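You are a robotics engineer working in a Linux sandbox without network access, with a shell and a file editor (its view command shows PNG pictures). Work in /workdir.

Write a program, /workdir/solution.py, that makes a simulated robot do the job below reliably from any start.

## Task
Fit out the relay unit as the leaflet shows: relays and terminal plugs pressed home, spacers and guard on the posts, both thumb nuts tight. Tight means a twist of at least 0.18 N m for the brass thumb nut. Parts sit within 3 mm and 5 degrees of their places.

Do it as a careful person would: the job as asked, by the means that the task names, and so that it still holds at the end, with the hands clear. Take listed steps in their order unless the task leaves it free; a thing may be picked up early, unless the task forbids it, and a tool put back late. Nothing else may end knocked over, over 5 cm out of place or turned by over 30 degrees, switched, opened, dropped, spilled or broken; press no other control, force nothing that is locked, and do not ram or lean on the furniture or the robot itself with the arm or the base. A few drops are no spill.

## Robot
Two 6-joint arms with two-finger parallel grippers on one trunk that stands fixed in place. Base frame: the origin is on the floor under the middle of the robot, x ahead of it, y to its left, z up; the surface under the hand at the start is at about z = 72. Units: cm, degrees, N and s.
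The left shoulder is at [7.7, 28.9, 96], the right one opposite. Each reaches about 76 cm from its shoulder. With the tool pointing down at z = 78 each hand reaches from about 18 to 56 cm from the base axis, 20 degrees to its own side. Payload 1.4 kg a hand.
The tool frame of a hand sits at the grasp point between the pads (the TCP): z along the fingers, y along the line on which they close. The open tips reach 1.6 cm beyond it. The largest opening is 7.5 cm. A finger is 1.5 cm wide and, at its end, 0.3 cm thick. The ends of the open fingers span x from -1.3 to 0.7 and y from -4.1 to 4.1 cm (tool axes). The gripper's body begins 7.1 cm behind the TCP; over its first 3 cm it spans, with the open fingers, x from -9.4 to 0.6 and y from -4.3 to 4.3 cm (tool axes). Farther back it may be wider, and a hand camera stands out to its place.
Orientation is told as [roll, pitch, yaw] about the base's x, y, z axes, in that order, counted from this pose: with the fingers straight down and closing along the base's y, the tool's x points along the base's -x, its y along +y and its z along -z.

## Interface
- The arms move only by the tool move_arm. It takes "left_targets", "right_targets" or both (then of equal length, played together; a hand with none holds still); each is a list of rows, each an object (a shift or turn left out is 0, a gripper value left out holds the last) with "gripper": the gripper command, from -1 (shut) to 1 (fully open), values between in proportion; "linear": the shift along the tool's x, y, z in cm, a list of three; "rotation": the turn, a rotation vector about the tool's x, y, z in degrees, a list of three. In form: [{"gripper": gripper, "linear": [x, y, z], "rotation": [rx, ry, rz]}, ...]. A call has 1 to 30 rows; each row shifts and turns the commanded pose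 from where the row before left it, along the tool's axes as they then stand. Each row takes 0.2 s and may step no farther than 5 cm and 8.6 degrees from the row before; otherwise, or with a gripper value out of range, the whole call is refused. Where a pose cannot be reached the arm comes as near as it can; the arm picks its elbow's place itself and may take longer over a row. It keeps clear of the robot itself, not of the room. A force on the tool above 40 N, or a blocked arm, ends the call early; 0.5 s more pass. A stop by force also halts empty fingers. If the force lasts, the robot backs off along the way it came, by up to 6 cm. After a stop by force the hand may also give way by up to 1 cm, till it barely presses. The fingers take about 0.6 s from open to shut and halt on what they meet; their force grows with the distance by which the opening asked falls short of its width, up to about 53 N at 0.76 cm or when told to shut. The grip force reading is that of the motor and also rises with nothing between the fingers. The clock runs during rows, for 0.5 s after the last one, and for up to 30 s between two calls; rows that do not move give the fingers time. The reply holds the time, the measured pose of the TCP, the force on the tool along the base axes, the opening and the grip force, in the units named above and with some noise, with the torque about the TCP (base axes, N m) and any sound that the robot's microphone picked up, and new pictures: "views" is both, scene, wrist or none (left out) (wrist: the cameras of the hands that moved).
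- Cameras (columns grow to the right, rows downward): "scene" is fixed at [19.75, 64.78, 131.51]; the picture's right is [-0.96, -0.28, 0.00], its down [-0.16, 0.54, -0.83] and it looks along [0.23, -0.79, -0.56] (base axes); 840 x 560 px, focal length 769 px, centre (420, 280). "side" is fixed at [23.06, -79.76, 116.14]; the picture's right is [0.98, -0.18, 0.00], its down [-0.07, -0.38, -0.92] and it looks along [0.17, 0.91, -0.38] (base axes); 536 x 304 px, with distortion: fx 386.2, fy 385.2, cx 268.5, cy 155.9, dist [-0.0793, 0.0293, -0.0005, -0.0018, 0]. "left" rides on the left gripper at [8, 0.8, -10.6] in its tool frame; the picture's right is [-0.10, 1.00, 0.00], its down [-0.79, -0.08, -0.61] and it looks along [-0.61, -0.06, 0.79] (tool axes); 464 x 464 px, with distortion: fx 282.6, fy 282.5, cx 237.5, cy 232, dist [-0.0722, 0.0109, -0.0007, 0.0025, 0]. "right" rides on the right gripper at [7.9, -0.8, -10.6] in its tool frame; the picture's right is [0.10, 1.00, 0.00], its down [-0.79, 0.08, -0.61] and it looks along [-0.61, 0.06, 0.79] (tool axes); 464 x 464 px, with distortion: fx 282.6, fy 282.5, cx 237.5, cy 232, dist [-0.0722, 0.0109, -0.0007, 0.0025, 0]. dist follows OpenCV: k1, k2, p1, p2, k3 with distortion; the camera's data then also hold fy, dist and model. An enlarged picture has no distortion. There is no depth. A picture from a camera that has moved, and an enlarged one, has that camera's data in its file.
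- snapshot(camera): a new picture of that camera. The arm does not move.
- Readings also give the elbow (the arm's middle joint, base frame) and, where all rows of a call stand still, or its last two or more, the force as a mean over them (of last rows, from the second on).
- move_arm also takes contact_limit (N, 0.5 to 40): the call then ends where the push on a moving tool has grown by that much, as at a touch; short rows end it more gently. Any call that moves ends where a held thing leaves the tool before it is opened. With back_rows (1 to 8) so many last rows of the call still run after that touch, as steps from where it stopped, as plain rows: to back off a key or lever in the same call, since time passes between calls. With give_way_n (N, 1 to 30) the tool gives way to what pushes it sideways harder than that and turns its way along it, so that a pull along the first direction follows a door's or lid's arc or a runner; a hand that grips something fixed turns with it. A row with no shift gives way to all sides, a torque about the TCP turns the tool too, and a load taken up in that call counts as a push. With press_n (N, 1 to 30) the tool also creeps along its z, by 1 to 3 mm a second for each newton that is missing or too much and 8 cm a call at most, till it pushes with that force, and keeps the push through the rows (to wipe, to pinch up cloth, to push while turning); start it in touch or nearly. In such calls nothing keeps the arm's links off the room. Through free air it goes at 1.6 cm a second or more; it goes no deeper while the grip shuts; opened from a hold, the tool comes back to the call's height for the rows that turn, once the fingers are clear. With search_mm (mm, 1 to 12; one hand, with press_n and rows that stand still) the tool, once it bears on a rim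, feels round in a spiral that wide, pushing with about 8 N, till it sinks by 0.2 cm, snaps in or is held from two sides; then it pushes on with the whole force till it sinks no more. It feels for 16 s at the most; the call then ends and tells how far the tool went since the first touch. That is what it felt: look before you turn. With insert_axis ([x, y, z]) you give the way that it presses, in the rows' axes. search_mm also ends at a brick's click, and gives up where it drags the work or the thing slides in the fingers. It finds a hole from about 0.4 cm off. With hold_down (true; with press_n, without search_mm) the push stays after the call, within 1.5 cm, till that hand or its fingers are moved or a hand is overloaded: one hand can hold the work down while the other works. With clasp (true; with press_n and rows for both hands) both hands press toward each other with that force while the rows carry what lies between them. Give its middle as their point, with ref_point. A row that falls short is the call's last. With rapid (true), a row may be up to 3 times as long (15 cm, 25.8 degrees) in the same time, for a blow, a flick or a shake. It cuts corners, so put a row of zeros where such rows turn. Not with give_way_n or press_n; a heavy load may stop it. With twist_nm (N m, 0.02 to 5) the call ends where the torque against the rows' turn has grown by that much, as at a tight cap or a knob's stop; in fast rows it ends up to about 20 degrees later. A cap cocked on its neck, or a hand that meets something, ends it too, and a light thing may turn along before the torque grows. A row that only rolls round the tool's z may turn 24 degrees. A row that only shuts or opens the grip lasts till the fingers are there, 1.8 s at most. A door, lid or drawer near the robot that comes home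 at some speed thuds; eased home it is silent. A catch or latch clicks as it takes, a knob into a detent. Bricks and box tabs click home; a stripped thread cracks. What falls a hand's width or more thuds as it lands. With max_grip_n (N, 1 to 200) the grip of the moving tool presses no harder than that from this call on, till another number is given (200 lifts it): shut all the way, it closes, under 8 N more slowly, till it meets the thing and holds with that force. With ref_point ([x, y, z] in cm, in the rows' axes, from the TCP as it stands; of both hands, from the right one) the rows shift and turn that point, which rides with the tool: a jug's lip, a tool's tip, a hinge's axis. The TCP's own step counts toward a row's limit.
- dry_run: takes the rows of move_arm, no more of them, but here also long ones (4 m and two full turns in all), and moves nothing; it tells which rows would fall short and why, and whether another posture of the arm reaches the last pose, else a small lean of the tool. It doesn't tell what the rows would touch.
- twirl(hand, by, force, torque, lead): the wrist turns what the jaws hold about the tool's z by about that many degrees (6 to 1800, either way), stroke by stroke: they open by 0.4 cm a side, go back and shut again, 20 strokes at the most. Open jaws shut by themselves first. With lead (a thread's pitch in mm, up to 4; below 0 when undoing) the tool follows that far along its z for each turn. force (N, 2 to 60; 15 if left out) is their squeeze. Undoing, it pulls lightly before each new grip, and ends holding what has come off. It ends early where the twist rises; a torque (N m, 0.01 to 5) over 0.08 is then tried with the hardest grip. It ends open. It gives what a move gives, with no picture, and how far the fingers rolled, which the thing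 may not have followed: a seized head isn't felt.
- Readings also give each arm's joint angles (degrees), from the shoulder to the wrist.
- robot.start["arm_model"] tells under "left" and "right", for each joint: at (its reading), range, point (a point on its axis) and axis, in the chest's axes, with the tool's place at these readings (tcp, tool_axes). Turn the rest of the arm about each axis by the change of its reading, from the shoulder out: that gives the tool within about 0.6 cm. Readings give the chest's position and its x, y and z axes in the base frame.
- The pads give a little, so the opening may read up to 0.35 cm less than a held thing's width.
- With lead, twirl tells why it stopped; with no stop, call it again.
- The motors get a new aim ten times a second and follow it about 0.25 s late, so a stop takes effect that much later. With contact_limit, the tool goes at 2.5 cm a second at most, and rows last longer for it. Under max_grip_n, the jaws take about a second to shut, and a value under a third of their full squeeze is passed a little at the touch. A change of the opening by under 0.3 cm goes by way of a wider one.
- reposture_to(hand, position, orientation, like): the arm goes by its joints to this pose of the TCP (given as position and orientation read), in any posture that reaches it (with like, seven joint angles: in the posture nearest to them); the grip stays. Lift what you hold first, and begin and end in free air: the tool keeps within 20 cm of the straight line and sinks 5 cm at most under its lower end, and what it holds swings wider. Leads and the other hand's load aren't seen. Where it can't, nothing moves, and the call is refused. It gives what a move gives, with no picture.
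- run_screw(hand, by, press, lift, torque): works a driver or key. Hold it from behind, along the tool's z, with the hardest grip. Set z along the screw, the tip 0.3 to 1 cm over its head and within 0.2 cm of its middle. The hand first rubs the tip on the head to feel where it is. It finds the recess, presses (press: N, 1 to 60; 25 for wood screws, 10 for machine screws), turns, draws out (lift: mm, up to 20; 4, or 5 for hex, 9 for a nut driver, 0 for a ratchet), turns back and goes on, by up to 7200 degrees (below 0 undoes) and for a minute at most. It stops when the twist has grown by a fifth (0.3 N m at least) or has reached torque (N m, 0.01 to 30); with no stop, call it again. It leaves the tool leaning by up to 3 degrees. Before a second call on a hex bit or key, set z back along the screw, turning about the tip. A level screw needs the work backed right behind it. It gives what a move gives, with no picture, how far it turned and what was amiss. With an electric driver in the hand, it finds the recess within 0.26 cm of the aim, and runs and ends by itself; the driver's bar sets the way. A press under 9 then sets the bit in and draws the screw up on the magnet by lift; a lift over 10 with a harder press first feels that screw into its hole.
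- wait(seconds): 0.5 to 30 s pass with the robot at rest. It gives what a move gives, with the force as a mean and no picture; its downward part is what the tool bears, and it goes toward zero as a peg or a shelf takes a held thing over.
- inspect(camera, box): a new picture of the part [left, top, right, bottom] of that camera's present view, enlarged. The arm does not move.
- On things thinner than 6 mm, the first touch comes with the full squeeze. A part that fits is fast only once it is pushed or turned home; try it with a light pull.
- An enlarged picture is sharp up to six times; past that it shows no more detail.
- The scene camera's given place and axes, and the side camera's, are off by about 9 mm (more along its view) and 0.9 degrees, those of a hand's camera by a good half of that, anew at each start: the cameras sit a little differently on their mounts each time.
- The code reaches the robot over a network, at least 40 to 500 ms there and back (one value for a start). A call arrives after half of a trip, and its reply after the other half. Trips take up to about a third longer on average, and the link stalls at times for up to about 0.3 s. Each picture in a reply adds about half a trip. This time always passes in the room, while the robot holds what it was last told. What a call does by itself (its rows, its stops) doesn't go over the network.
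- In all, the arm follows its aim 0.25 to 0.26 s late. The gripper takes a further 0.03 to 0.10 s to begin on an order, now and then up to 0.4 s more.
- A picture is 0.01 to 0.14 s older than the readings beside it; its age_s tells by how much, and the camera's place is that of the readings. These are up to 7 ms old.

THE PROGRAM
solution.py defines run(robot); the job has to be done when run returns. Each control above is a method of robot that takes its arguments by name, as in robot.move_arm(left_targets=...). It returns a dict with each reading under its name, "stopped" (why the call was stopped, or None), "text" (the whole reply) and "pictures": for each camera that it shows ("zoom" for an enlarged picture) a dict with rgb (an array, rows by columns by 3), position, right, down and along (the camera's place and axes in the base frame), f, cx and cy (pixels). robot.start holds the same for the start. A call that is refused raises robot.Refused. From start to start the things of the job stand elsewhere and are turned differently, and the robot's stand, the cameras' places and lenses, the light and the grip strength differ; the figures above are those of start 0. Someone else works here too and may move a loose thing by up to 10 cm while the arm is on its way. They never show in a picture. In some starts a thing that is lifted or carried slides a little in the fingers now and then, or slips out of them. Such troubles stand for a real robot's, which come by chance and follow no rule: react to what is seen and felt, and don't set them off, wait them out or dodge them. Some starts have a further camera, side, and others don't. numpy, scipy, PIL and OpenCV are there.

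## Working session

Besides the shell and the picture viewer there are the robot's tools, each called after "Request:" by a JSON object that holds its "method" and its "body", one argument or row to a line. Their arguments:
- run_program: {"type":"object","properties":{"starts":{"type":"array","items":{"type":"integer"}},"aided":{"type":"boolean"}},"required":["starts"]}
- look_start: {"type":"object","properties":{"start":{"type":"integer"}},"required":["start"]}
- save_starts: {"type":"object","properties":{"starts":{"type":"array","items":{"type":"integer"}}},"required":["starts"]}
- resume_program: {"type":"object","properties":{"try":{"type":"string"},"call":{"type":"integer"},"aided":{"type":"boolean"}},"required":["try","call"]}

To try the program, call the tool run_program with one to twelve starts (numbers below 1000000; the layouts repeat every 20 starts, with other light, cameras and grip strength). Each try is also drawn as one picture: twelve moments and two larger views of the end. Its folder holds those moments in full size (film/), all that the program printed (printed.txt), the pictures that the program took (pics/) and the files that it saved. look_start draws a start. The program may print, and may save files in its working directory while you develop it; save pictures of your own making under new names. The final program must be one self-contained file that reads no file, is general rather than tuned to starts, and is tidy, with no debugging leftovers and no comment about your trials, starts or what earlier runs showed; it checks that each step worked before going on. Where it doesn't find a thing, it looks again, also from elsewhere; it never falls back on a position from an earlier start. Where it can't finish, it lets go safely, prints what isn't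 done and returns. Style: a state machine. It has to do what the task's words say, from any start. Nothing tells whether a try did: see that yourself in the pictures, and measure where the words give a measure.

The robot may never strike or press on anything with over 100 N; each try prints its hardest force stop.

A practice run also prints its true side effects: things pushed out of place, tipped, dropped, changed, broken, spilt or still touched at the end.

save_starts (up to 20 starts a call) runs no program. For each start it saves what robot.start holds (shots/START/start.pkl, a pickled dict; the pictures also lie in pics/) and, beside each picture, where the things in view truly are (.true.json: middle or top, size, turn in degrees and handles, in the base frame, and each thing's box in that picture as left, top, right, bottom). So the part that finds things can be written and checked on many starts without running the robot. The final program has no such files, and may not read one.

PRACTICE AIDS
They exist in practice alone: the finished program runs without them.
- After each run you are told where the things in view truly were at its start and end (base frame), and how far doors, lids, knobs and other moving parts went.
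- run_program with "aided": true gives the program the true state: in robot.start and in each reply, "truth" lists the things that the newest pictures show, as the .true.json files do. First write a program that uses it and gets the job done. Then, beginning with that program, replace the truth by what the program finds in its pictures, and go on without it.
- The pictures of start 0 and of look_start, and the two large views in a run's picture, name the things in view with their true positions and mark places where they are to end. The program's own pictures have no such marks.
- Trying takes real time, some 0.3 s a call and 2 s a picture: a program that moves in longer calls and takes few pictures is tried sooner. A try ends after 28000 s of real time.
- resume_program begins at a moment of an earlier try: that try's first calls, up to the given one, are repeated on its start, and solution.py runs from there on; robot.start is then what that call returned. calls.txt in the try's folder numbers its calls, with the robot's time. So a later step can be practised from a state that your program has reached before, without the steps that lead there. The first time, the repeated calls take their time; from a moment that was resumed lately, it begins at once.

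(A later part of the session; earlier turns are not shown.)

```bash
cd /workdir; cat src/a_geometry.py src/b_models.py src/d_kin.py
```

```text
import enum

import cv2
import numpy as np
from scipy.spatial import ConvexHull
from scipy.spatial.transform import Rotation

cv2.setNumThreads(1)

# ------------------------------------------------------------------ geometry
# Lengths are in cm and angles in degrees. A pose is a 4 x 4 matrix; most helpers take stacks of them.

EX, EY, EZ = np.eye(3)
RAD = np.pi / 180
POINTING_DOWN = np.diag([-1.0, 1.0, -1.0])


def norm(v):
    return np.linalg.norm(v, axis=-1)


def unit(v):
    v = np.asarray(v, float)
    return v / np.maximum(norm(v), 1e-12)[..., None]


def rotation(vector):
    vector = np.asarray(vector, float)
    return Rotation.from_rotvec(vector.reshape(-1, 3) * RAD).as_matrix().reshape(vector.shape[:-1] + (3, 3))


def rotation_vector(T):
    R = T[..., :3, :3]
    return Rotation.from_matrix(R.reshape(-1, 3, 3)).as_rotvec().reshape(R.shape[:-1]) / RAD


def pose(R=np.eye(3), p=(0.0, 0.0, 0.0)):
    R, p = np.asarray(R, float), np.asarray(p, float)
    T = np.zeros(np.broadcast_shapes(R.shape[:-2], p.shape[:-1]) + (4, 4))
    T[..., :3, :3], T[..., :3, 3], T[..., 3, 3] = R, p, 1
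    return T


def shift(x=0.0, y=0.0, z=0.0):
    return pose(p=(x, y, z))


def turn(axis, angle):
    return pose(rotation(np.multiply.outer(angle, axis)))


def inverse(T):
    R = np.swapaxes(T[..., :3, :3], -1, -2)
    return pose(R, -(R @ T[..., :3, 3:])[..., 0])


def apply(T, points):
    moved = np.asarray(points) @ np.swapaxes(T[..., :3, :3], -1, -2)
    return moved + (T[..., None, :3, 3] if T.ndim > 2 else T[:3, 3])


def twist(x):
    x = np.asarray(x, float)
    return pose(rotation(x[..., 3:]), x[..., :3])


def untwist(T):
    return np.concatenate([T[..., :3, 3], rotation_vector(T)], -1)


def inverse_twists(T):
    """The matrix that turns small twists in the outer frame into twists in the frame of T."""
    R = T[:3, :3].T
    return np.block([[R, R @ np.cross(T[:3, 3], np.eye(3)) * RAD], [np.zeros((3, 3)), R]])


def gap(A, B):
    """Distance and angle between two poses."""
    x = untwist(inverse(A) @ B)
    return norm(x[..., :3]), norm(x[..., 3:])


def between(A, B, count):
    """Poses along the straight way from A to B, without A."""
    return A @ twist(np.outer(np.arange(1, count + 1) / count, untwist(inverse(A) @ B)))


def angle_between(a, b):
    return np.arccos(np.clip((unit(a) * unit(b)).sum(-1), -1, 1)) / RAD


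def swing(a, b):
    """The smallest rotation that takes direction a to direction b."""
    return rotation(unit(np.cross(a, b)) * angle_between(a, b)[..., None])


def tool_pose(position, yaw=0.0, lean=0.0):
    """A tool that points down, leans toward its camera and is turned about the vertical."""
    return pose(rotation(EZ * yaw) @ rotation(-EY * lean) @ POINTING_DOWN, position)


# -------------------------------------------------------------------- shapes

def rectangle(x0, x1, y0, y1, z):
    return np.array([(x0, y0, z), (x1, y0, z), (x1, y1, z), (x0, y1, z)], float)


def circle(x, y, z, radius, corners=16):
    a = np.arange(corners) * 2 * np.pi / corners
    return np.c_[x + radius * np.cos(a), y + radius * np.sin(a), np.full(corners, z)]


def rounded(half_x, half_y, radius, z):
    a = (np.arange(4)[:, None] * 90 + np.linspace(0, 90, 4)).ravel() * RAD
    corners = np.repeat([(1, 1), (-1, 1), (-1, -1), (1, -1)], 4, axis=0) * (half_x - radius, half_y - radius)
    return np.c_[corners + radius * np.c_[np.cos(a), np.sin(a)], np.full(16, z)]


def face_planes(points):
    planes = ConvexHull(points).equations
    return planes[np.unique(planes.round(4), axis=0, return_index=True)[1]]


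def scatter(polygon, count):
    """Evenly spread points on a convex polygon."""
    a, b = polygon[1:-1] - polygon[0], polygon[2:] - polygon[0]
    share = np.r_[0, np.cumsum(norm(np.cross(a, b)) + 1e-12)]
    place = np.interp((np.arange(count) + 0.5) / max(count, 1) * share[-1], share, np.arange(len(share)))
    k, far, side = place.astype(int), np.sqrt(place % 1)[:, None], (np.arange(count)[:, None] * 0.618034 + 0.5) % 1
    return polygon[0] + far * (a[k] * side + b[k] * (1 - side))


def area_vector(polygon):
    return np.cross(polygon, np.roll(polygon, -1, 0)).sum(0) / 2


class Shape:
    """A rigid thing as a camera sees it: edges, coloured spots on its surface, and convex solids."""

    def __init__(self, grain=0.2):
        self.grain = grain
        self.solids, self.lines, self.spots, self.variants = [], [], [], [self]

    def include(self, other, T, density=1.0):
        """Adds another shape at the pose T, with its points that much thinned out."""
        R = T[:3, :3]
        self.lines += [(apply(T, a), apply(T, b), R @ left, R @ right, blended, length * density)
                       for a, b, left, right, blended, length in other.lines]
        self.spots += [(apply(T, p), R @ normal, colour, area / density ** 2)
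                       for p, normal, colour, area in other.spots[::round(density ** -2)]]
        self.solids += [(apply(T, corners), planes @ inverse(T)) for corners, planes in other.solids]
        return self

    def line(self, a, b, left, right, blended=False):
        self.lines.append((a, b, left, right, blended, norm(b - a) / (0.6 * self.grain)))

    def face(self, polygon, normal, colour, weight=1.0, fineness=1.0):
        area = norm(area_vector(polygon))
        if colour and area > 0.01:
            count = max(1, round(area * fineness / self.grain ** 2))
            self.spots += [(p, normal, colour, weight * area / count) for p in scatter(polygon, count)]

    def loft(self, rings, colour, top=None, smooth=False, blended=(), unseen=()):
        """A convex solid through rings of corners. Smooth sides and blended rings show only as an outline."""
        rings = np.array(rings, float)
        count, centre = rings.shape[1], rings.mean((0, 1))

        def outward(polygon, tint):
            normal = unit(area_vector(polygon))
            normal *= np.sign(normal @ (polygon.mean(0) - centre))
            self.face(polygon, normal, tint)
            return normal

        sides = [[outward(np.array([a[i - 1], a[i], b[i], b[i - 1]]), colour) for i in range(count)]
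                 for a, b in zip(rings, rings[1:])]
        normals = [[outward(rings[0], top or colour)] * count] + sides + [[outward(rings[-1], top or colour)] * count]
        for k, ring in enumerate(rings):
            for i in range(count):
                if k not in unseen:
                    self.line(ring[i - 1], ring[i], normals[k][i], normals[k + 1][i], k in blended)
                if k < len(sides):
                    self.line(ring[i], rings[k + 1][i], sides[k][i], sides[k][(i + 1) % count], smooth)
        self.solids.append((rings.reshape(-1, 3), face_planes(rings.reshape(-1, 3))))

    def block(self, x0, x1, y0, y1, z0, z1, colour, **options):
        self.loft([rectangle(x0, x1, y0, y1, z) for z in (z0, z1)], colour, **options)

    def rod(self, x, y, z0, z1, radius, colour, corners=24, **options):
        self.loft([circle(x, y, z, radius, corners) for z in (z0, z1)], colour, smooth=True, **options)

    def mark(self, polygon, normal, colour, weight=2.0):
        """A flat patch of another colour."""
        polygon = np.array(polygon, float)
        inward = np.cross(area_vector(polygon), np.roll(polygon, -1, 0) - polygon)
        if self.spots:
            offsets = np.array([spot[0] for spot in self.spots])[:, None] - polygon
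            covered = ((offsets * inward).sum(-1) > 0).all(1) & (abs(offsets[:, 0] @ normal) < 0.1)
            self.spots = [spot for spot, gone in zip(self.spots, covered) if not gone]
        self.face(polygon, normal, colour, weight, 2)
        for i in range(len(polygon)):
            self.line(polygon[i - 1], polygon[i], normal, normal)

    def finish(self):
        a, b, left, right, blended, length = map(np.array, zip(*self.lines))
        counts = np.maximum(1, np.round(length)).astype(int)
        k = np.repeat(np.arange(len(a)), counts)
        along = np.concatenate([(np.arange(c) + 0.5) / c for c in counts])[:, None]
        self.edge, self.tangent = a[k] + (b - a)[k] * along, unit(b - a)[k]
        self.edge_normals, self.blended = np.stack([left[k], right[k]]), blended[k]
        self.edge_weight = np.minimum(1, length / counts)[k]
        self.corners = np.concatenate([corners for corners, _ in self.solids] or [self.edge])
        self.bounds = np.array([self.corners.min(0), self.corners.max(0)])
        self.centre, self.radius = self.bounds.mean(0), norm(np.ptp(self.bounds, axis=0)) / 2
        if self.spots:
            spot, normal, colour, area = map(np.array, zip(*self.spots))
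            bare = np.flatnonzero(~self.hides(spot + 0.03 * normal, spot + 0.04 * normal))
            bare = np.random.default_rng(0).permutation(bare)
            self.spot, self.spot_normal, self.spot_area = spot[bare], normal[bare], area[bare]
            self.colours, self.spot_colour = np.unique(colour[bare], return_inverse=True)
        return self

    def hides(self, points, eye):
        """Which points have a solid between them and the eye."""
        hidden = np.zeros(len(points), bool)
        for _, planes in self.solids:
            a = points @ planes[:, :3].T + planes[:, 3] + 0.012
            b = eye @ planes[:, :3].T + planes[:, 3] + 0.012
            t = a / np.where(a == b, 1e-12, a - b)
            enter = np.where(a > 0, np.where(b <= 0, t, 2), 0).max(1)
            hidden |= enter < np.where((a <= 0) & (b > 0), t, 1).min(1)
        return hidden


# ----------------------------------------------------------- the job's things
# The work frame has its origin in the middle of the circuit board's top, x away from the robot and z up.
# A part's frame has its origin in the middle of the face it is seated on, and the work frame's axes once fitted.

TABLE_Z, BOARD_Z = -1.96, -1.06
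TABLE = (-21.2, 27.5, -31.7, 24.2)
BOARD = (-17.17, 6.63, -24.86, 19.86)
SOCKET_X, SOCKET_YS, SOCKET_Z = 1.8, (-3.7, 0.0, 3.7), 1.0
RELAY_PINS = ((-0.8, 0.65), (-0.8, -0.65), (0.8, 0.35), (0.8, -0.35))
HEADER_X, HEADER_PITCH, HEADER_Z = -2.89, 0.875, 0.77
HEADERS = {'orange': (5.0, 2), 'green': (0.5, 3), 'blue': (-4.6, 4)}
POST_X, POST_YS, POST_Z = 1.8, (-6.8, 6.8), 6.6
SPACER_HEIGHT, GUARD_THICKNESS, NUT_HEIGHT, THREAD = 4.9, 0.35, 1.3, 0.62
LEAFLET_WIDTH, LEAFLET_TOP = 42.0, np.array([13.6, 0.0, 29.0])


def header_offsets(ways):
    return (np.arange(ways) - (ways - 1) / 2) * HEADER_PITCH


def unit_shape(board=False):
    """The bare relay unit, alone or where it first stands on its wooden board."""
    s = Shape(1.2)
    if board:
        s.block(*BOARD, TABLE_Z, BOARD_Z, None, unseen=(0,))
        s.face(rectangle(*BOARD, BOARD_Z), EZ, 'wood', 0.15, 0.25)
    s.grain = 0.45
    s.block(-5.28, 5.28, -8.48, 8.48, BOARD_Z, -0.58, None)
    s.block(-4.8, 4.8, -8.0, 8.0, -0.16, 0.0, None, unseen=(0,))
    s.face(rectangle(-4.8, 4.8, -8.0, 8.0, 0.0), EZ, 'circuit', 1.0, 0.5)
    for y in SOCKET_YS:
        s.block(SOCKET_X - 1.4, SOCKET_X + 1.4, y - 1.1, y + 1.1, 0.0, SOCKET_Z, 'dark')
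    for colour, (y, ways) in HEADERS.items():
        half = ways * HEADER_PITCH / 2 + 0.38
        s.mark(rectangle(HEADER_X - 0.97, HEADER_X + 0.97, y - half, y + half, 0.0), EZ, colour)
        for offset in header_offsets(ways):
            s.rod(HEADER_X, y + offset, 0.1, HEADER_Z, 0.13, None, 12, unseen=(0, 1))
    for y in POST_YS:
        s.rod(POST_X, y, 0.0, POST_Z - 0.25, 0.3, None, unseen=(0, 1))
        for x in (-4.09, 4.09):
            s.mark(circle(x, 7.29 * np.sign(y), 0.06, 0.355), EZ, None)
    return s.finish()


def relay_shape():
    s, height, radius = Shape(), 3.375, 0.14
    s.block(-1.33, 1.33, -1.03, 1.03, 0.0, 0.417, 'dark')
    rings = [rounded(1.35 - radius * (1 - c), 1.05 - radius * (1 - c), radius * max(c, 0.05), height - radius * (1 - up))
             for c, up in ((1, 0), (0.866, 0.5), (0.5, 0.866), (0, 1))]
    s.loft([rounded(1.35, 1.05, radius, 0.417)] + rings, 'yellow', smooth=True, blended=(1, 2, 3, 4), unseen=(0,))
    s.spots = [spot for spot in s.spots if spot[0][2] < height - radius]
    s.mark(rectangle(-0.5, 1.27, -0.852, 0.852, height), EZ, 'pale', 1.3)
    s.block(-1.137, -0.697, -0.394, 0.394, height, height + 0.085, None)
    s.face(rectangle(-1.137, -0.697, -0.394, 0.394, height + 0.085), EZ, 'red', 4.0, 2)
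    for x, y in RELAY_PINS:
        s.loft([circle(x, y, z, r, 12) for z, r in ((0, 0.14), (-0.6, 0.14), (-0.72, 0.04))], None,
               smooth=True, blended=(1, 2), unseen=(0,))
    return s.finish()


def plug_shape(colour):
    s, ways = Shape(0.17), HEADERS[colour][1]
    half = ways * HEADER_PITCH / 2 + 0.15
    s.block(-0.75, 0.75, -half, half, 0.0, 2.0, colour)
    for y in header_offsets(ways):
        s.mark(circle(0, y, 2.035, 0.266), EZ, 'grey', 3.0)
        s.mark([(-0.75, y + side, z) for side, z in ((-0.25, 1.08), (0.25, 1.08), (0.25, 1.65), (-0.25, 1.65))],
               -EX, 'black', 3.0)
    return s.finish()


def spacer_shape():
    s = Shape(0.17)
    s.rod(0, 0, 0, SPACER_HEIGHT, 0.712, 'pale')
    for z, normal in ((0, -EZ), (SPACER_HEIGHT, EZ)):
        s.mark(circle(0, 0, z, 0.347), normal, None)
    return s.finish()


def nut_shape():
    """The nut counts as round; its variants have the corners of its rim turned every way."""
    s = Shape(0.17)
    s.rod(0, 0, 0, 0.4, 0.7, 'tarnish', unseen=(1,))
    s.rod(0, 0, 0.4, NUT_HEIGHT, 1.3, 'tarnish', 12, top='brass')
    for z, normal in ((0, -EZ), (NUT_HEIGHT, EZ)):
        s.mark(circle(0, 0, z, 0.335), normal, None)
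    s.variants += [Shape().include(s, turn(EZ, yaw)).finish() for yaw in range(5, 30, 5)]
    return s.finish()


def guard_shape():
    s = Shape(0.4)
    s.block(-1.88, 1.88, -7.985, 7.985, 0.0, GUARD_THICKNESS, None, top='metal')
    for x in (-1.88, 1.73):
        s.block(x, x + 0.15, -5.8, 5.8, -0.74, 0.0, None, unseen=(1,))
    for y in POST_YS:
        s.mark(circle(0, y, GUARD_THICKNESS, 0.375, 24), EZ, None)
    return s.finish()


def leaflet_shape():
    """The leaflet's panel and the table round its foot, from the middle of its lower edge."""
    s, half = Shape(0.7), LEAFLET_WIDTH / 2
    up = unit(LEAFLET_TOP)
    normal = np.cross(up, EY)
    s.face(np.array([-half * EY, half * EY, half * EY + up, up - half * EY]), normal, 'pale', 0.5)
    s.face(rectangle(-1, 0, -half, half, 0), EZ, 'table', 0.5)
    s.line(-half * EY, half * EY, normal, normal)
    for side in (-1, 1):
        end, inside = side * half * EY, side * (half - 1.5) * EY
        s.face(np.array([end, inside, inside + 4 * up, end + 4 * up]), normal, 'pale', 3.0, 4)
        s.face(rectangle(0, 4, side * half, side * (half + 1.5), 0), EZ, 'table', 3.0, 4)
        s.line(end, end + 20 * up, normal, normal)
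    corners = np.array([edge + side * half * EY for edge in (0 * up, LEAFLET_TOP, 15 * EX) for side in (-1, 1)])
    s.solids.append((corners, face_planes(corners)))
    return s.finish()


def finger_shape(opening):
    """Both fingers in the tool frame, with the edges that the hand's camera sees against the background."""
    outline = np.array([(0.58, 2.154, -4.5), (0.561, 0.762, -1.1), (0.58, 0.274, 1.6), (0.58, 0, 1.6),
                        (-0.555, 0.009, 1.6), (-2.0, 0.022, 0), (-3.87, 0.153, -2)])
    tip = np.r_[outline[1:6], [(0.58, 0, -1.1), (-0.555, 0.274, 1.6), (-2.0, 0.5, 0), (-3.0, 0, -1.1), (-3.0, 0.76, -1.1)]]
    root = np.r_[tip[tip[:, 2] == -1.1], rectangle(-6.5, 0.58, 0, 2.154, -4.5), rectangle(-9.4, 0.58, 0, 2.4, -5.8)]
    s = Shape(0.25)
    for side in (-1, 1):
        line, *solids = ((points + EY * opening / 2) * (1, side, 1) for points in (outline, tip, root))
        for a, b in zip(line, line[1:]):
            s.line(a, b, EX, EX)
        s.solids += [(corners, face_planes(corners)) for corners in solids]
    body = np.r_[rectangle(-9.4, 0.7, -6.2, 6.2, -5.8), rectangle(-9.4, 0.7, -6.2, 6.2, -10)]
    s.solids.append((body, face_planes(body)))
    return s.finish()


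# ---------------------------------------------------------------- kinematics

class Kinematics:
    """Closed-form kinematics in the joints azimuth, shoulder, elbow, wrist pitch, wrist yaw and roll."""

    MASSES = (1.5, 1.0, 0.45, 0.4, 0.7)

    def __init__(self, start, side):
        model = start['arm_model'][side]
        real = [0, 1, 3, 4, 5, 6]
        chest = np.array(start['chest position'])
        points, axes = np.array(model['point'])[real] + chest, unit(np.array(model['axis'])[real])
        tool = pose(Rotation.from_matrix(np.array(model['tool_axes']).T).as_matrix(), model['tcp'] + chest)
        wrist = points[5] + axes[5] * ((points[4] - points[5]) @ axes[5])
        self.base = np.r_[points[0, :2], points[1, 2]]
        self.offset = norm(points[1] - self.base)
        self.links = norm(np.diff([points[1], points[2], points[3], wrist], axis=0))
        self.wrist = apply(inverse(tool), wrist)
        signs = np.array([axes[0, 2], -1, 1, 1, 1, 1])
        limits = (np.array(model['range'])[real] - np.array(model['at'])[real, None]) * signs[:, None]
        limits = np.sort(limits, axis=1) + self.joints(tool)[:, None]
        limits[2, 0] = 0
        limits[4:] = np.outer(np.ptp(limits[4:], axis=1) / 2, (-1, 1))
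        self.low, self.high = limits.T

    def joints(self, T):
        """Joint angles for tool poses; the elbow angle is negative where a pose is too far."""
        upper, fore, hand = self.links
        R = T[..., :3, :3]
        wrist = T[..., :3, 3] + R @ self.wrist - self.base
        azimuth = np.arctan2(wrist[..., 1], wrist[..., 0])
        c, s = np.cos(azimuth)[..., None], np.sin(azimuth)[..., None]
        out, across, up = c * R[..., 0, :] + s * R[..., 1, :], c * R[..., 1, :] - s * R[..., 0, :], R[..., 2, :]
        pitch = np.arctan2(out[..., 2], -up[..., 2])
        ahead = np.cos(pitch)[..., None] * out + np.sin(pitch)[..., None] * up
        r = norm(wrist[..., :2]) - self.offset - hand * np.sin(pitch)
        h = wrist[..., 2] + hand * np.cos(pitch)
        cosine = (r * r + h * h - upper ** 2 - fore ** 2) / (2 * upper * fore)
        elbow = np.where(cosine < 1, np.arccos(np.clip(cosine, -1, 1)), 1 - cosine)
        shoulder = np.arctan2(h, r) + np.arctan2(fore * np.sin(elbow), upper + fore * np.cos(elbow))
        return np.stack([azimuth, shoulder, elbow, shoulder - elbow - pitch, np.arcsin(np.clip(across[..., 2], -1, 1)),
                         np.arctan2(ahead[..., 1], -ahead[..., 0])], -1) / RAD

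    def chain(self, q):
        """The tool pose, and a point and the axis of each joint."""
        azimuth, shoulder, elbow, wrist, yaw, roll = np.moveaxis(np.asarray(q) * RAD, -1, 0)[..., None]
        out, across = np.cos(azimuth) * EX + np.sin(azimuth) * EY, np.cos(azimuth) * EY - np.sin(azimuth) * EX
        pitch = shoulder - elbow - wrist
        along, ahead = np.sin(pitch) * out - np.cos(pitch) * EZ, np.cos(pitch) * out + np.sin(pitch) * EZ
        p1 = self.base + self.offset * out
        p2 = p1 + self.links[0] * (np.cos(shoulder) * out + np.sin(shoulder) * EZ)
        p3 = p2 + self.links[1] * (np.cos(shoulder - elbow) * out + np.sin(shoulder - elbow) * EZ)
        p4 = p3 + self.links[2] * along
        z, side = np.cos(yaw) * along + np.sin(yaw) * across, np.cos(yaw) * across - np.sin(yaw) * along
        R = np.stack([np.sin(roll) * side - np.cos(roll) * ahead, np.cos(roll) * side + np.sin(roll) * ahead, z], -1)
        points = np.stack([self.base + 0 * out, p1, p2, p3, p4, p4], -2)
        axes = np.stack([EZ + 0 * out, -across, across, across, ahead, z], -2)
        return pose(R, p4 - R @ self.wrist), points, axes

    def tool(self, q):
        return self.chain(q)[0]

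    def jacobian(self, q):
        """Shift and turn of the tool, in base axes, for a degree of each joint."""
        T, points, axes = self.chain(q)
        return np.r_[np.cross(axes, T[:3, 3] - points).T * RAD, axes.T]

    def load(self, q):
        """Torque of the arm's own weight on each joint (N m)."""
        T, points, axes = self.chain(q)
        hand = T[..., :3, 3] + T[..., :3, :3] @ (-3, 0, -9)
        ends = np.concatenate([points[..., 1:, :], hand[..., None, :]], -2)
        centres = (ends[..., :-1, :] + ends[..., 1:, :]) / 2
        centres[..., -1, :] = hand
        borne = np.triu(np.ones((6, 6)))[:, 1:] * self.MASSES
        lever = borne @ centres - borne.sum(1)[:, None] * points
        return (np.cross(lever, -0.0981 * EZ) * axes).sum(-1)

    def room(self, q):
        """How far the nearest joint is from its limit."""
        return np.minimum(q - self.low, self.high - q).min(-1)


class Calibration:
    """Where the tool and its camera truly are in the work frame, learnt from sightings of the unit.

    The parameters are joint offsets, the joints' sag under load, the pose of the arm's base and that of the hand.
    """

    USUAL = np.r_[-0.1, 0.7, 0, 0, 0.4, 0.2, 0, 0.066, 0.196, 0.5, 0, 0, 0, 0, -0.68, -0.26, -0.97, 0, 0, 0, -0.3, -0.45, 0, 0]
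    SIGMA = np.r_[0.4, 0.25, 0.3, 2, 2, 2.5, 0.01, 0.02, 0.04, 0.25, 0.5, 0.01, 4, 4, 0.3, 0.3, 0.25, 0.5, 0.4, 0.4, 0.7, [0.5] * 3]

    def __init__(self, kinematics, mount):
        self.kinematics, self.mount = kinematics, mount
        self.origin = np.array([48.0, -3.0, 73.96])
        self.sigma = self.SIGMA.copy()
        self.x, self.covariance = self.USUAL, np.diag(self.sigma ** 2)
        self.sightings = []

    def frame(self, x):
        base = self.kinematics.base
        return pose(p=base - self.origin) @ twist(x[12:18]) @ pose(p=-base)

    def bend(self, q, x):
        return x[:6] + x[6:12] * self.kinematics.load(q)

    def hand(self, x):
        return self.mount @ twist(x[18:]) @ inverse(self.mount)

    def tool(self, q, x=None):
        x = self.x if x is None else x
        return self.frame(x) @ self.kinematics.tool(q + self.bend(q, x)) @ self.hand(x)

    def camera(self, q, x=None):
        return self.tool(q, x) @ self.mount

    def joints(self, T):
        """The joint readings at which the tool is at T."""
        q = self.kinematics.joints(inverse(self.frame(self.x)) @ T @ inverse(self.hand(self.x)))
        return q - self.bend(q - self.bend(q, self.x), self.x)

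    def slopes(self, q):
        """How the unit seems to shift and turn with each parameter."""
        camera = self.camera(q)
        return np.stack([untwist(camera @ inverse(self.camera(q, self.x + step))) / 1e-3
                         for step in np.eye(24) * 1e-3], -1)

    def slack(self, q):
        """Covariance of what the parameters cannot explain."""
        twists = spread(np.eye(4), self.tool(q)[:3, 3], np.eye(3), [0.07] * 3, [0.15] * 3)
        return twists @ twists.T

    def doubt(self, q):
        """Twists by which the unit may seem to be off in a picture taken at q."""
        J = self.slopes(q)
        return np.linalg.cholesky(J @ self.covariance @ J.T + self.slack(q))

    def add(self, q, camera, information):
        noise = np.linalg.inv(3 * information + 1e-3 * np.eye(6)) + self.slack(q)
        self.sightings.append((q, camera, np.linalg.inv(np.linalg.cholesky(noise))))
        self.solve()

    def solve(self):
        q, cameras, whiten = map(np.array, zip(*self.sightings))
        for k in range(3):
            miss = (whiten @ untwist(self.camera(q) @ inverse(cameras))[..., None])[..., 0]
            trust = 1 / (1 + (miss ** 2).sum(1) / 20) if k else np.ones(len(q))
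            J = whiten @ self.slopes(q)
            self.covariance = np.linalg.inv(np.einsum('n,nij,nik', trust, J, J) + np.diag(self.sigma ** -2))
            pull = np.einsum('n,nij,ni', trust, J, miss) + (self.USUAL - self.x) / self.sigma ** 2
            self.x = self.x + self.covariance @ pull

    def fix_mount(self, mount):
        self.mount, self.sigma[18:] = mount, (0.07, 0.08, 0.12, 0.15, 0.1, 0.2)
        self.solve()
```

```bash
cd /workdir; cat src/c_vision.py src/e_arm.py
```

```text
# -------------------------------------------------------------------- vision

def above(x, level, width):
    return np.clip((x - level) / width, -1, 1)


def below(x, level, width):
    return np.clip((level - x) / width, -1, 1)


def all_of(*tests):
    return np.minimum.reduce(tests)


# Each colour is a test, from -1 to 1, on log(red / green), log(blue / green) and the log brightness,
# all relative to the gripper's grey.
COLOURS = {
    'yellow': lambda r, b, v: all_of(below(b, -0.55, 0.12), below(r + 0.1 * b, 0.22, 0.06), above(r, -0.15, 0.1)),
    'brass': lambda r, b, v: all_of(below(b, -0.48, 0.08), below(r + 0.3 * b, 0.14, 0.06), above(r, -0.1, 0.1)),
    'tarnish': lambda r, b, v: np.maximum(COLOURS['brass'](r, b, v), np.minimum(below(v, 0.3, 0.3), below(b, 0, 0.1)) * 0.5),
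    'orange': lambda r, b, v: all_of(above(r + 0.2 * b, 0.25, 0.07), below(b, -0.1, 0.1)),
    'red': lambda r, b, v: all_of(above(r, 0.28, 0.12), above(b + 0.5 * r, -0.35, 0.1)),
    'green': lambda r, b, v: all_of(below(r, -0.3, 0.12), below(b - 0.36 * r, -0.04, 0.06)),
    'circuit': lambda r, b, v: all_of(below(r, -0.14, 0.08), below(b, 0.0, 0.06)),
    'blue': lambda r, b, v: all_of(above(b + 0.2 * r, 0.215, 0.035), below(r, -0.1, 0.1)),
    'wood': lambda r, b, v: all_of(below(b, -0.14, 0.08), above(b, -0.55, 0.1), above(r, -0.03, 0.06), below(r, 0.3, 0.06)),
    'table': lambda r, b, v: all_of(above(b, 0.1, 0.05), below(r, -0.14, 0.06), below(b + 0.2 * r, 0.215, 0.035)),
    'pale': lambda r, b, v: all_of(below(np.hypot(r, b), 0.2, 0.06), above(v, 0.22, 0.2)),
    'metal': lambda r, b, v: all_of(below(np.hypot(r + 0.03, b - 0.04), 0.19, 0.06), above(v, 0.1, 0.2)),
    'grey': lambda r, b, v: below(np.hypot(r, b), 0.27, 0.1),
    'dark': lambda r, b, v: all_of(below(v, 0.3, 0.25), below(np.hypot(r, b), 0.35, 0.15)),
    'black': lambda r, b, v: all_of(below(v, 0.0, 0.3), below(np.hypot(r, b), 0.35, 0.12)),
}


def log_colour(rgb):
    return np.log(rgb.astype(np.float32) + 12)


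class View:
    """An undistorted picture with its camera's pose and a depth map of what is known to be in the way."""

    COARSE = 4

    def __init__(self, picture, T, grey):
        self.rgb, self.T, self.grey = picture['rgb'], T, grey
        self.f, self.c = picture['f'], np.array([picture['cx'], picture['cy']]) - 0.5
        self.size = np.array(self.rgb.shape[1::-1])
        self.cover = np.zeros(self.size[::-1] // self.COARSE + 1, np.float32)
        self.masks, self.tone = {}, None

    def project(self, points):
        """Pixels for points in the camera's frame."""
        return points[..., :2] * (self.f / np.maximum(points[..., 2:], 0.1)) + self.c

    def pixels(self, points):
        return self.project(apply(inverse(self.T), points))

    def rays(self, pixels):
        flat = (np.asarray(pixels, float) - self.c) / self.f
        return np.concatenate([flat, np.ones(flat.shape[:-1] + (1,))], -1)

    def at_height(self, pixels, z):
        rays = self.rays(pixels) @ self.T[:3, :3].T
        return self.T[:3, 3] + rays * ((z - self.T[2, 3]) / np.minimum(rays[..., 2], -1e-3))[..., None]

    def obstruct(self, shape, T):
        """Notes that a shape hides what lies behind it."""
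        M = inverse(self.T) @ T
        for corners, planes in shape.solids:
            X = apply(M, corners)
            if X[:, 2].max() < 1:
                continue
            cells = self.project(X) / self.COARSE
            (u0, v0), (u1, v1) = np.clip([cells.min(0) - 2, cells.max(0) + 2], 0, self.cover.shape[::-1]).astype(int)
            if u1 > u0 and v1 > v0:
                rays = self.rays((np.stack(np.meshgrid(np.arange(u0, u1), np.arange(v0, v1)), -1) + 0.5) * self.COARSE)
                normals = planes[:, :3] @ M[:3, :3].T
                slope = rays @ normals.T
                depth = (normals @ M[:3, 3] - planes[:, 3] + 0.06) / np.where(slope == 0, 1e-9, slope)
                enter, leave = np.where(slope < 0, depth, 0.1).max(-1), np.where(slope >= 0, depth, 1e3).min(-1)
                patch = self.cover[v0:v1, u0:u1]
                patch[:] = np.maximum(patch, np.where(enter < leave, 1 / enter, 0))

    def blank(self, corners):
        """Takes the outline of these points out of the picture."""
        X = apply(inverse(self.T), corners)
        if X[:, 2].min() > 1:
            outline = cv2.convexHull(np.round((self.project(X) / self.COARSE - 0.5) * 16).astype(np.int32))
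            cv2.fillConvexPoly(self.cover, outline, 1, shift=4)

    def discount_background(self, leaflet):
        """Takes no grey or white that is seen against the floor or the leaflet for a part."""
        rows, columns = self.mask('pale').shape
        pixels = np.stack(np.meshgrid(np.arange(columns), np.arange(rows)), -1) * 2
        x, y, _ = np.moveaxis(self.at_height(pixels, TABLE_Z), -1, 0)
        pale = (x < TABLE[0]) | (x > TABLE[1]) | (y < TABLE[2]) | (y > TABLE[3])
        M, normal = inverse(leaflet) @ self.T, np.cross(LEAFLET_TOP, EY)
        rays = self.rays(pixels) @ M[:3, :3].T
        _, y, z = np.moveaxis(M[:3, 3] - rays * (M[:3, 3] @ normal / np.minimum(rays @ normal, -1e-3))[..., None], -1, 0)
        pale |= (abs(y) < LEAFLET_WIDTH / 2 + 0.3) & (z > -0.3) & (z < LEAFLET_TOP[2])
        for colour in ('pale', 'metal'):
            self.mask(colour)[pale] = np.minimum(self.mask(colour)[pale], 0)

    def keep_to_table(self):
        """Leaves out what is seen against known things."""
        self.cover[cv2.dilate((self.cover > 0).astype(np.uint8), np.ones((3, 3))) > 0] = 1

    def shows(self, points, border=4):
        """Pixels of points in the camera's frame, and which of them are in the picture and not covered."""
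        u = self.project(points)
        inside = np.clip(u, border, self.size - 1 - border)
        cell = (inside * (1 / self.COARSE)).astype(int)
        free = self.cover[cell[..., 1], cell[..., 0]] * (points[..., 2] - 0.25) < 1
        return inside, free & (inside[..., 0] == u[..., 0]) & (inside[..., 1] == u[..., 1]) & (points[..., 2] > 1)

    def mask(self, colour):
        """A colour's test for every other pixel."""
        if colour not in self.masks:
            small = cv2.resize(self.rgb, None, fx=0.5, fy=0.5, interpolation=cv2.INTER_AREA)
            red, green, blue = np.moveaxis(log_colour(small) - self.grey, -1, 0)
            test = COLOURS[colour](red - green, blue - green, np.maximum(np.maximum(red, green), blue))
            self.masks[colour] = cv2.GaussianBlur(test.astype(np.float32), (0, 0), 0.6).astype(np.float16)
        return self.masks[colour]

    def edges(self, u, across, reach):
        """Edges along short lines through the pixels u: at each half pixel, the contrast of an edge there and its offset."""
        steps = np.arange(-reach - 1.5, reach + 1.51, 0.5)
        grid = u[:, None] + steps[:, None] * across[:, None]
        along = (across[:, ::-1] * (-1.2, 1.2))[:, None]
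        if self.tone is None:
            self.tone = np.sqrt(self.rgb.astype(np.float32) + 8) * 16
        profile = sum(cv2.remap(self.tone, (grid + k * along).astype(np.float32), None, cv2.INTER_LINEAR,
                                borderMode=cv2.BORDER_REPLICATE) for k in (-1, 0, 1))
        slope = norm(profile[:, 4:] + profile[:, 3:-1] - profile[:, 1:-3] - profile[:, :-4]) / 9
        before, here, after = slope[:, :-2], slope[:, 1:-1], slope[:, 2:]
        offsets = steps[3:-3] + 0.5 * np.clip(0.5 * (before - after) / np.minimum(before - 2 * here + after, -1e-6), -1, 1)
        return here * ((here >= before) & (here > after)), offsets


def spread(T, pivot, axes, shifts, turns):
    """Own-frame twists of a pose: one for each shift along and turn about the given axes through the pivot."""
    axes = T[:3, :3].T @ axes
    lever = np.cross(apply(inverse(T), pivot), axes.T).T * RAD
    return np.block([[axes, lever], [np.zeros((3, 3)), axes]]) * np.r_[shifts, turns]


def colour_match(shape, views, poses, count=None):
    """For each pose, how much of the pictures its colours explain, how much it covers, and how much of that tells."""
    spots, normals = shape.spot[:count], shape.spot_normal[:count]
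    area = shape.spot_area[:count] * len(shape.spot) / len(spots)
    explained = covered = telling = 0
    for view in views:
        M = inverse(view.T) @ poses
        X, eye = apply(M, spots), inverse(M)[..., :3, 3]
        u, seen = view.shows(X, 1)
        facing = np.maximum(eye @ normals.T - (spots * normals).sum(1), 0)
        size = area * facing * seen / np.maximum(X[..., 2], 1) ** 3
        u = (u * 0.5).astype(int)
        tests = np.stack([view.mask(colour) for colour in shape.colours])[shape.spot_colour[:count], u[..., 1], u[..., 0]]
        explained, covered = explained + (size * tests).sum(-1), covered + size.sum(-1)
        telling = telling + (size * (tests != 0)).sum(-1)
    return explained, covered, telling


def anneal(shape, views, starts, twists, rounds=6, tries=60, count=250, step=1.0):
    """Moves each start by random mixes of its twists to where the colours match best."""
    random = np.random.default_rng(1)
    starts, twists = np.asarray(starts), np.asarray(twists)
    mean = np.zeros((len(starts), 1, 6))
    scale = np.tile(np.eye(6) * step, (len(starts), 1, 1))
    worth = 0.004 * colour_match(shape, views, starts, count)[1].mean()
    for _ in range(rounds):
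        z = mean + random.normal(size=(len(starts), tries, 6)) @ scale
        z[:, :1] = mean
        poses = starts[:, None] @ twist(z @ np.swapaxes(twists, 1, 2))
        merit = np.array([colour_match(shape, views, row, count)[0] for row in poses]) - worth * (z * z).sum(-1)
        order = np.argsort(-merit, axis=1)
        elite = np.take_along_axis(z, order[:, :max(6, tries // 7), None], 1) - mean
        variance = np.swapaxes(elite, 1, 2) @ elite / elite.shape[1]
        mean = mean + elite.mean(1, keepdims=True)
        scale = np.swapaxes(np.linalg.cholesky(0.6 * variance + 0.25 * np.swapaxes(scale, 1, 2) @ scale), 1, 2)
    best = np.arange(len(starts)), order[:, 0]
    return poses[best], merit[best]


class Outline:
    """The points on the edges of a shape at T that the pictures show."""

    def __init__(self, shape, views, T):
        self.views, rows = [], []
        for view in views:
            M = inverse(view.T) @ T
            eye = inverse(M)[:3, 3]
            a, b = (shape.edge_normals * unit(eye - shape.edge)).sum(-1)
            sharp = (np.maximum(a, b) > 0.12) & ((np.minimum(a, b) > 0.06) | (np.minimum(a, b) < 0))
            X = apply(M, shape.edge)
            u, seen = view.shows(X)
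            k = np.flatnonzero(seen & np.where(shape.blended, a * b < 0, sharp))
            k = k[~shape.hides(shape.edge[k], eye)]
            if len(k) > 5:
                across = unit(view.project(X[k] + 0.01 * shape.tangent[k] @ M[:3, :3].T) - u[k])[:, ::-1] * (-1, 1)
                normals = np.c_[across * view.f, -((u[k] - view.c) * across).sum(1)] / X[k, 2:] @ view.T[:3, :3].T
                self.views.append((view, u[k], across))
                rows.append((shape.edge[k], shape.edge_weight[k], normals, view.T[:3, 2] / X[k, 2:], view.T[:3, 3] + 0 * X[k]))
        if rows:
            self.points, self.share, self.normals, self.depths, self.eyes = map(np.concatenate, zip(*rows))
            self.weight = self.share * 4 / max(1, self.share.sum() / 40)

    def edges(self, reach):
        return map(np.concatenate, zip(*(view.edges(u, across, reach) for view, u, across in self.views)))

    def misses(self, T, offsets=0.0):
        """By how many pixels each point, with the shape at T, misses an edge at that offset, and the slopes of that."""
        normals = self.normals - self.depths * np.reshape(offsets, (-1, 1))
        own = normals @ T[:3, :3]
        return ((apply(T, self.points) - self.eyes) * normals).sum(1), np.c_[own, np.cross(self.points, own) * RAD]


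def edge_strength(contrast):
    return np.clip((contrast - 2.5) / 10, 0, 1)


class Fit:
    """A pose that lays a shape's edges on those in the pictures, near a prior pose with the given twists."""

    def __init__(self, shape, views, start, prior, twists, reaches=(7, 4, 3, 2.5)):
        self.T, self.support, self.seen, self.information = start, 0.0, 0, np.zeros((6, 6))
        whiten = np.linalg.inv(twists)
        for reach in reaches:
            outline = Outline(shape, views, self.T)
            if not outline.views:
                break
            contrast, offsets = outline.edges(reach)
            merit = np.minimum(contrast, 14 + 0.15 * contrast) * np.exp(-(offsets / reach) ** 2)
            best = np.arange(len(merit)), merit.argmax(1)
            strength = edge_strength(contrast[best])
            for k in range(4):
                miss, J = outline.misses(self.T, offsets[best])
                weight = outline.weight * strength / (1 + (miss * (3 + k) / reach) ** 2) ** 2
                self.information = J.T @ (J * weight[:, None])
                pull = J.T @ (weight * miss) + whiten.T @ whiten @ untwist(inverse(prior) @ self.T)
                self.T = self.T @ twist(-np.linalg.solve(self.information + whiten.T @ whiten, pull))
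            self.seen = outline.share.sum()
            self.support = (outline.share * strength * (abs(miss) < 1.2)).sum() / self.seen
        self.surprise = norm(whiten @ untwist(inverse(prior) @ self.T))
        self.explained, self.covered, telling = colour_match(shape, views, self.T) if shape.spots else (0.0, 0.0, 0.0)
        self.match = (self.explained + 0.05 * self.covered) / (telling + 0.1 * self.covered + 1e-9)


def edge_search(shape, views, prior, twists, count=2):
    """Lets many poses round a prior slide onto the nearest edges. Returns the best ones, with their merits."""
    outline = Outline(shape, views, prior)
    if not outline.views:
        return []
    J = outline.misses(prior)[1] @ twists
    reach = int(np.clip(3 * np.percentile(norm(J), 80), 8, 60))
    strength = edge_strength(next(outline.edges(reach))).astype(np.float32)
    products, rows = (J[:, :, None] * J[:, None]).reshape(-1, 36), np.arange(len(J))
    z = np.random.default_rng(0).normal(size=(160, 6)) * np.linspace(0, 2, 160)[:, None]
    for blur in (5, 4, 3, 2, 1.5, 1.2, 1, 1):
        steps = np.arange(-3 * blur, 3 * blur + 0.1, 0.5)[None]
        near, pull = (cv2.filter2D(strength, -1, np.exp(-0.5 * (steps / blur) ** 2) * factor, borderType=cv2.BORDER_CONSTANT)
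                      for factor in (1, steps))
        cells = rows, np.clip(2 * (z @ J.T + reach) + 0.5, 0, 4 * reach).astype(int)
        hit = np.minimum(near[cells], 1)
        weight = outline.weight * hit / blur ** 2
        step = (weight * pull[cells] / (near[cells] + 1e-3)) @ J - z
        z = z + np.linalg.solve((weight @ products).reshape(-1, 6, 6) + np.eye(6), step[..., None])[..., 0]
    merits, found = hit @ outline.share / outline.share.sum() - 0.004 * (z * z).sum(1), []
    for _ in range(count):
        best = merits.argmax()
        found.append((merits[best], prior @ twist(twists @ z[best])))
        merits[((z - z[best]) @ J.T).std(1) < 1.5] = -1
    return found


def refit(shape, views, prior, twists, rounds=6, tries=80):
    """The best fit near a prior pose, after a search by edges and that many rounds of a search by colour."""
    found = sorted(((merit, variant, T) for variant in shape.variants for merit, T in edge_search(variant, views, prior, twists)),
                   key=lambda found: -found[0])[:3]
    fits = [Fit(variant, views, T, prior, twists, (4, 3, 2.5)) for _, variant, T in found]
    shape = found[0][1] if found else shape
    fits.append(Fit(shape, views, anneal(shape, views, [prior], [twists], rounds, tries, 400)[0][0] if rounds else prior, prior, twists))
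    scale = max(max(fit.covered for fit in fits), 1e-9)
    return max(fits, key=lambda fit: fit.support + 0.5 * fit.explained / scale - 0.004 * fit.surprise ** 2)


# ---------------------------------------------------------------------- arms

class Setback(Exception):
    """A step did not work out; the job goes on from a fresh look at the part, or from a survey of the table."""

    def __init__(self, what, survey=False):
        super().__init__(what)
        self.survey = survey


class Arm:
    """One arm with its gripper and camera. Poses are true poses in the work frame."""

    FRICTION = np.array([0.12, 0.3, 0.08, 0.08, 0.15, 0.12])
    OPEN = 7.5

    def __init__(self, robot, side):
        self.robot, self.side, self.sign = robot, side, 1 if side == 'left' else -1
        self.kinematics = Kinematics(robot.start, side)
        self.note(robot.start)
        self.goal, self.lead = self.q, np.zeros(6)
        picture = robot.start['pictures'][side]
        axes = Rotation.from_matrix(np.array([picture['right'], picture['down'], picture['along']]).T)
        mount = inverse(self.kinematics.tool(self.q)) @ pose(axes.as_matrix(), picture['position'])
        self.calibration = Calibration(self.kinematics, mount)
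        self.lens = View(picture, np.eye(4), None)
        self.grey = np.median(log_colour(picture['rgb'][400:460, 150:310]), axis=(0, 1))

    def note(self, reply):
        self.reply = reply
        R = Rotation.from_euler('xyz', reply[self.side + '_orientation'], degrees=True).as_matrix()
        self.q = self.kinematics.joints(pose(R @ POINTING_DOWN, reply[self.side + '_position']))
        self.width, self.force, self.torque = (reply[self.side + name] for name in ('_gripper_width', '_ft_force', '_torque'))

    @property
    def tool(self):
        return self.calibration.tool(self.q)

    def reach(self, T):
        """Degrees to spare on the joint that is nearest to its limit at these poses."""
        return self.kinematics.room(self.calibration.joints(T) - (0, 0, 12, 0, 0, 0))

    def send(self, rows, **options):
        self.heard = ''
        for first in range(0, len(rows), 30):
            self.note(self.robot.move_arm(**{self.side + '_targets': rows[first:first + 30]}, **options))
            self.heard += ' '.join(line for line in self.reply['text'].splitlines() if line.startswith('heard'))
            if self.reply['stopped'] or 'out of reach' in self.reply['text']:
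                self.goal, self.lead = self.q, np.zeros(6)
                return False
        return True

    def follow(self, path, opening=None, trust=0.5, **options):
        """Goes through joint readings, a row each, aiming ahead of every joint by its friction.

        That share of the miss which is trusted to last is made up for in the next move.
        """
        aim, rows = self.kinematics.tool(self.goal + self.lead), []
        for q in path:
            step, self.goal = q - self.goal, q
            self.lead = self.lead + np.minimum(1, abs(step) / 0.15) * (np.sign(step) * self.FRICTION - self.lead)
            move = untwist(inverse(aim) @ self.kinematics.tool(q + self.lead))
            aim = aim @ twist(move)
            rows.append({'linear': move[:3].tolist(), 'rotation': move[3:].tolist()})
        if opening is not None:
            rows[0]['gripper'] = self.grip_command(opening)
        arrived = self.send(rows, **options)
        self.goal = self.goal + trust * (self.q - self.goal)
        return arrived

    def joint_way(self, start, end, pace=2.6):
        """Joint readings, a row apart, straight through joint space."""
        poses = self.kinematics.tool(np.linspace(start, end, 21))
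        distance, angle = gap(poses[:-1], poses[1:])
        count = int(20 * max(distance.max() / pace, angle.max() / 7)) + 1
        return np.linspace(start, end, count + 1)[1:]

    def move(self, T, pace=1.0, **options):
        """Goes straight to a pose, easing into it."""
        start = self.calibration.tool(self.goal)
        distance, angle = gap(start, T)
        count = int(max(distance / pace, angle / 5)) + 3
        share = np.interp(np.arange(1, count + 1), (0, count - 2, count - 1, count), (0, count - 2, count - 1.45, count - 1.25))
        path = start @ twist(np.outer(share / share[-1], untwist(inverse(start) @ T)))
        return self.follow(self.calibration.joints(path), **options)

    def relax(self):
        """Takes the aim back to where the hand is, so that it presses on nothing."""
        self.follow(self.joint_way(self.goal, self.q, 0.7), trust=0)

    def grip_command(self, opening):
        return float(np.clip(2 * opening / self.OPEN - 1, -1, 1))

    def grip(self, opening, **options):
        self.send([{'gripper': self.grip_command(opening)}], **options)

    def look(self, point=None, radius=None):
        """A picture of the camera's whole view, or of the ball with this radius round a point."""
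        camera, size = self.calibration.camera(self.q), self.lens.size
        box = [0, 0, *size]
        if point is not None:
            X = apply(inverse(camera), point)
            half = int(np.clip(self.lens.f * radius * norm(X) / max(X[2], 1) ** 2, size.min() / 12, size.min() / 2))
            u = self.lens.project(X) - self.lens.c
            u = self.lens.c + u / (1 + 0.065 * (u @ u) / self.lens.f ** 2)
            u = np.clip(u, half, size - half).astype(int)
            box = [*(u - half), *(u + half)]
        picture = self.robot.inspect(camera=self.side, box=[int(edge) for edge in box])['pictures']['zoom']
        view = View(picture, camera, self.grey)
        view.obstruct(finger_shape(self.width), self.tool)
        return view

    def find_mount(self, views):
        """Measures the camera's place on the hand from the outline of the open fingers."""
        mean = np.minimum([view.rgb for view in views], 2 * np.exp(self.grey)).mean(0).astype(np.uint8)
        view = View({'rgb': mean, 'f': views[0].f, 'cx': views[0].c[0] + 0.5, 'cy': views[0].c[1] + 0.5},
                    self.calibration.mount, self.grey)
        fingers = finger_shape(self.width)
        fingers.solids = []
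        twists = spread(np.eye(4), view.T[:3, 3], view.T[:3, :3], (0.4, 0.4, 0.8), [0.5] * 3)
        starts = twist(np.random.default_rng(0).normal(size=(24, 6)) @ twists.T)
        fit = max((Fit(fingers, [view], start, np.eye(4), twists, (20, 12, 7, 4, 3)) for start in starts),
                  key=lambda fit: fit.support)
        if fit.support > 0.7:
            self.calibration.fix_mount(inverse(fit.T) @ view.T)
        return fit.support > 0.7
```

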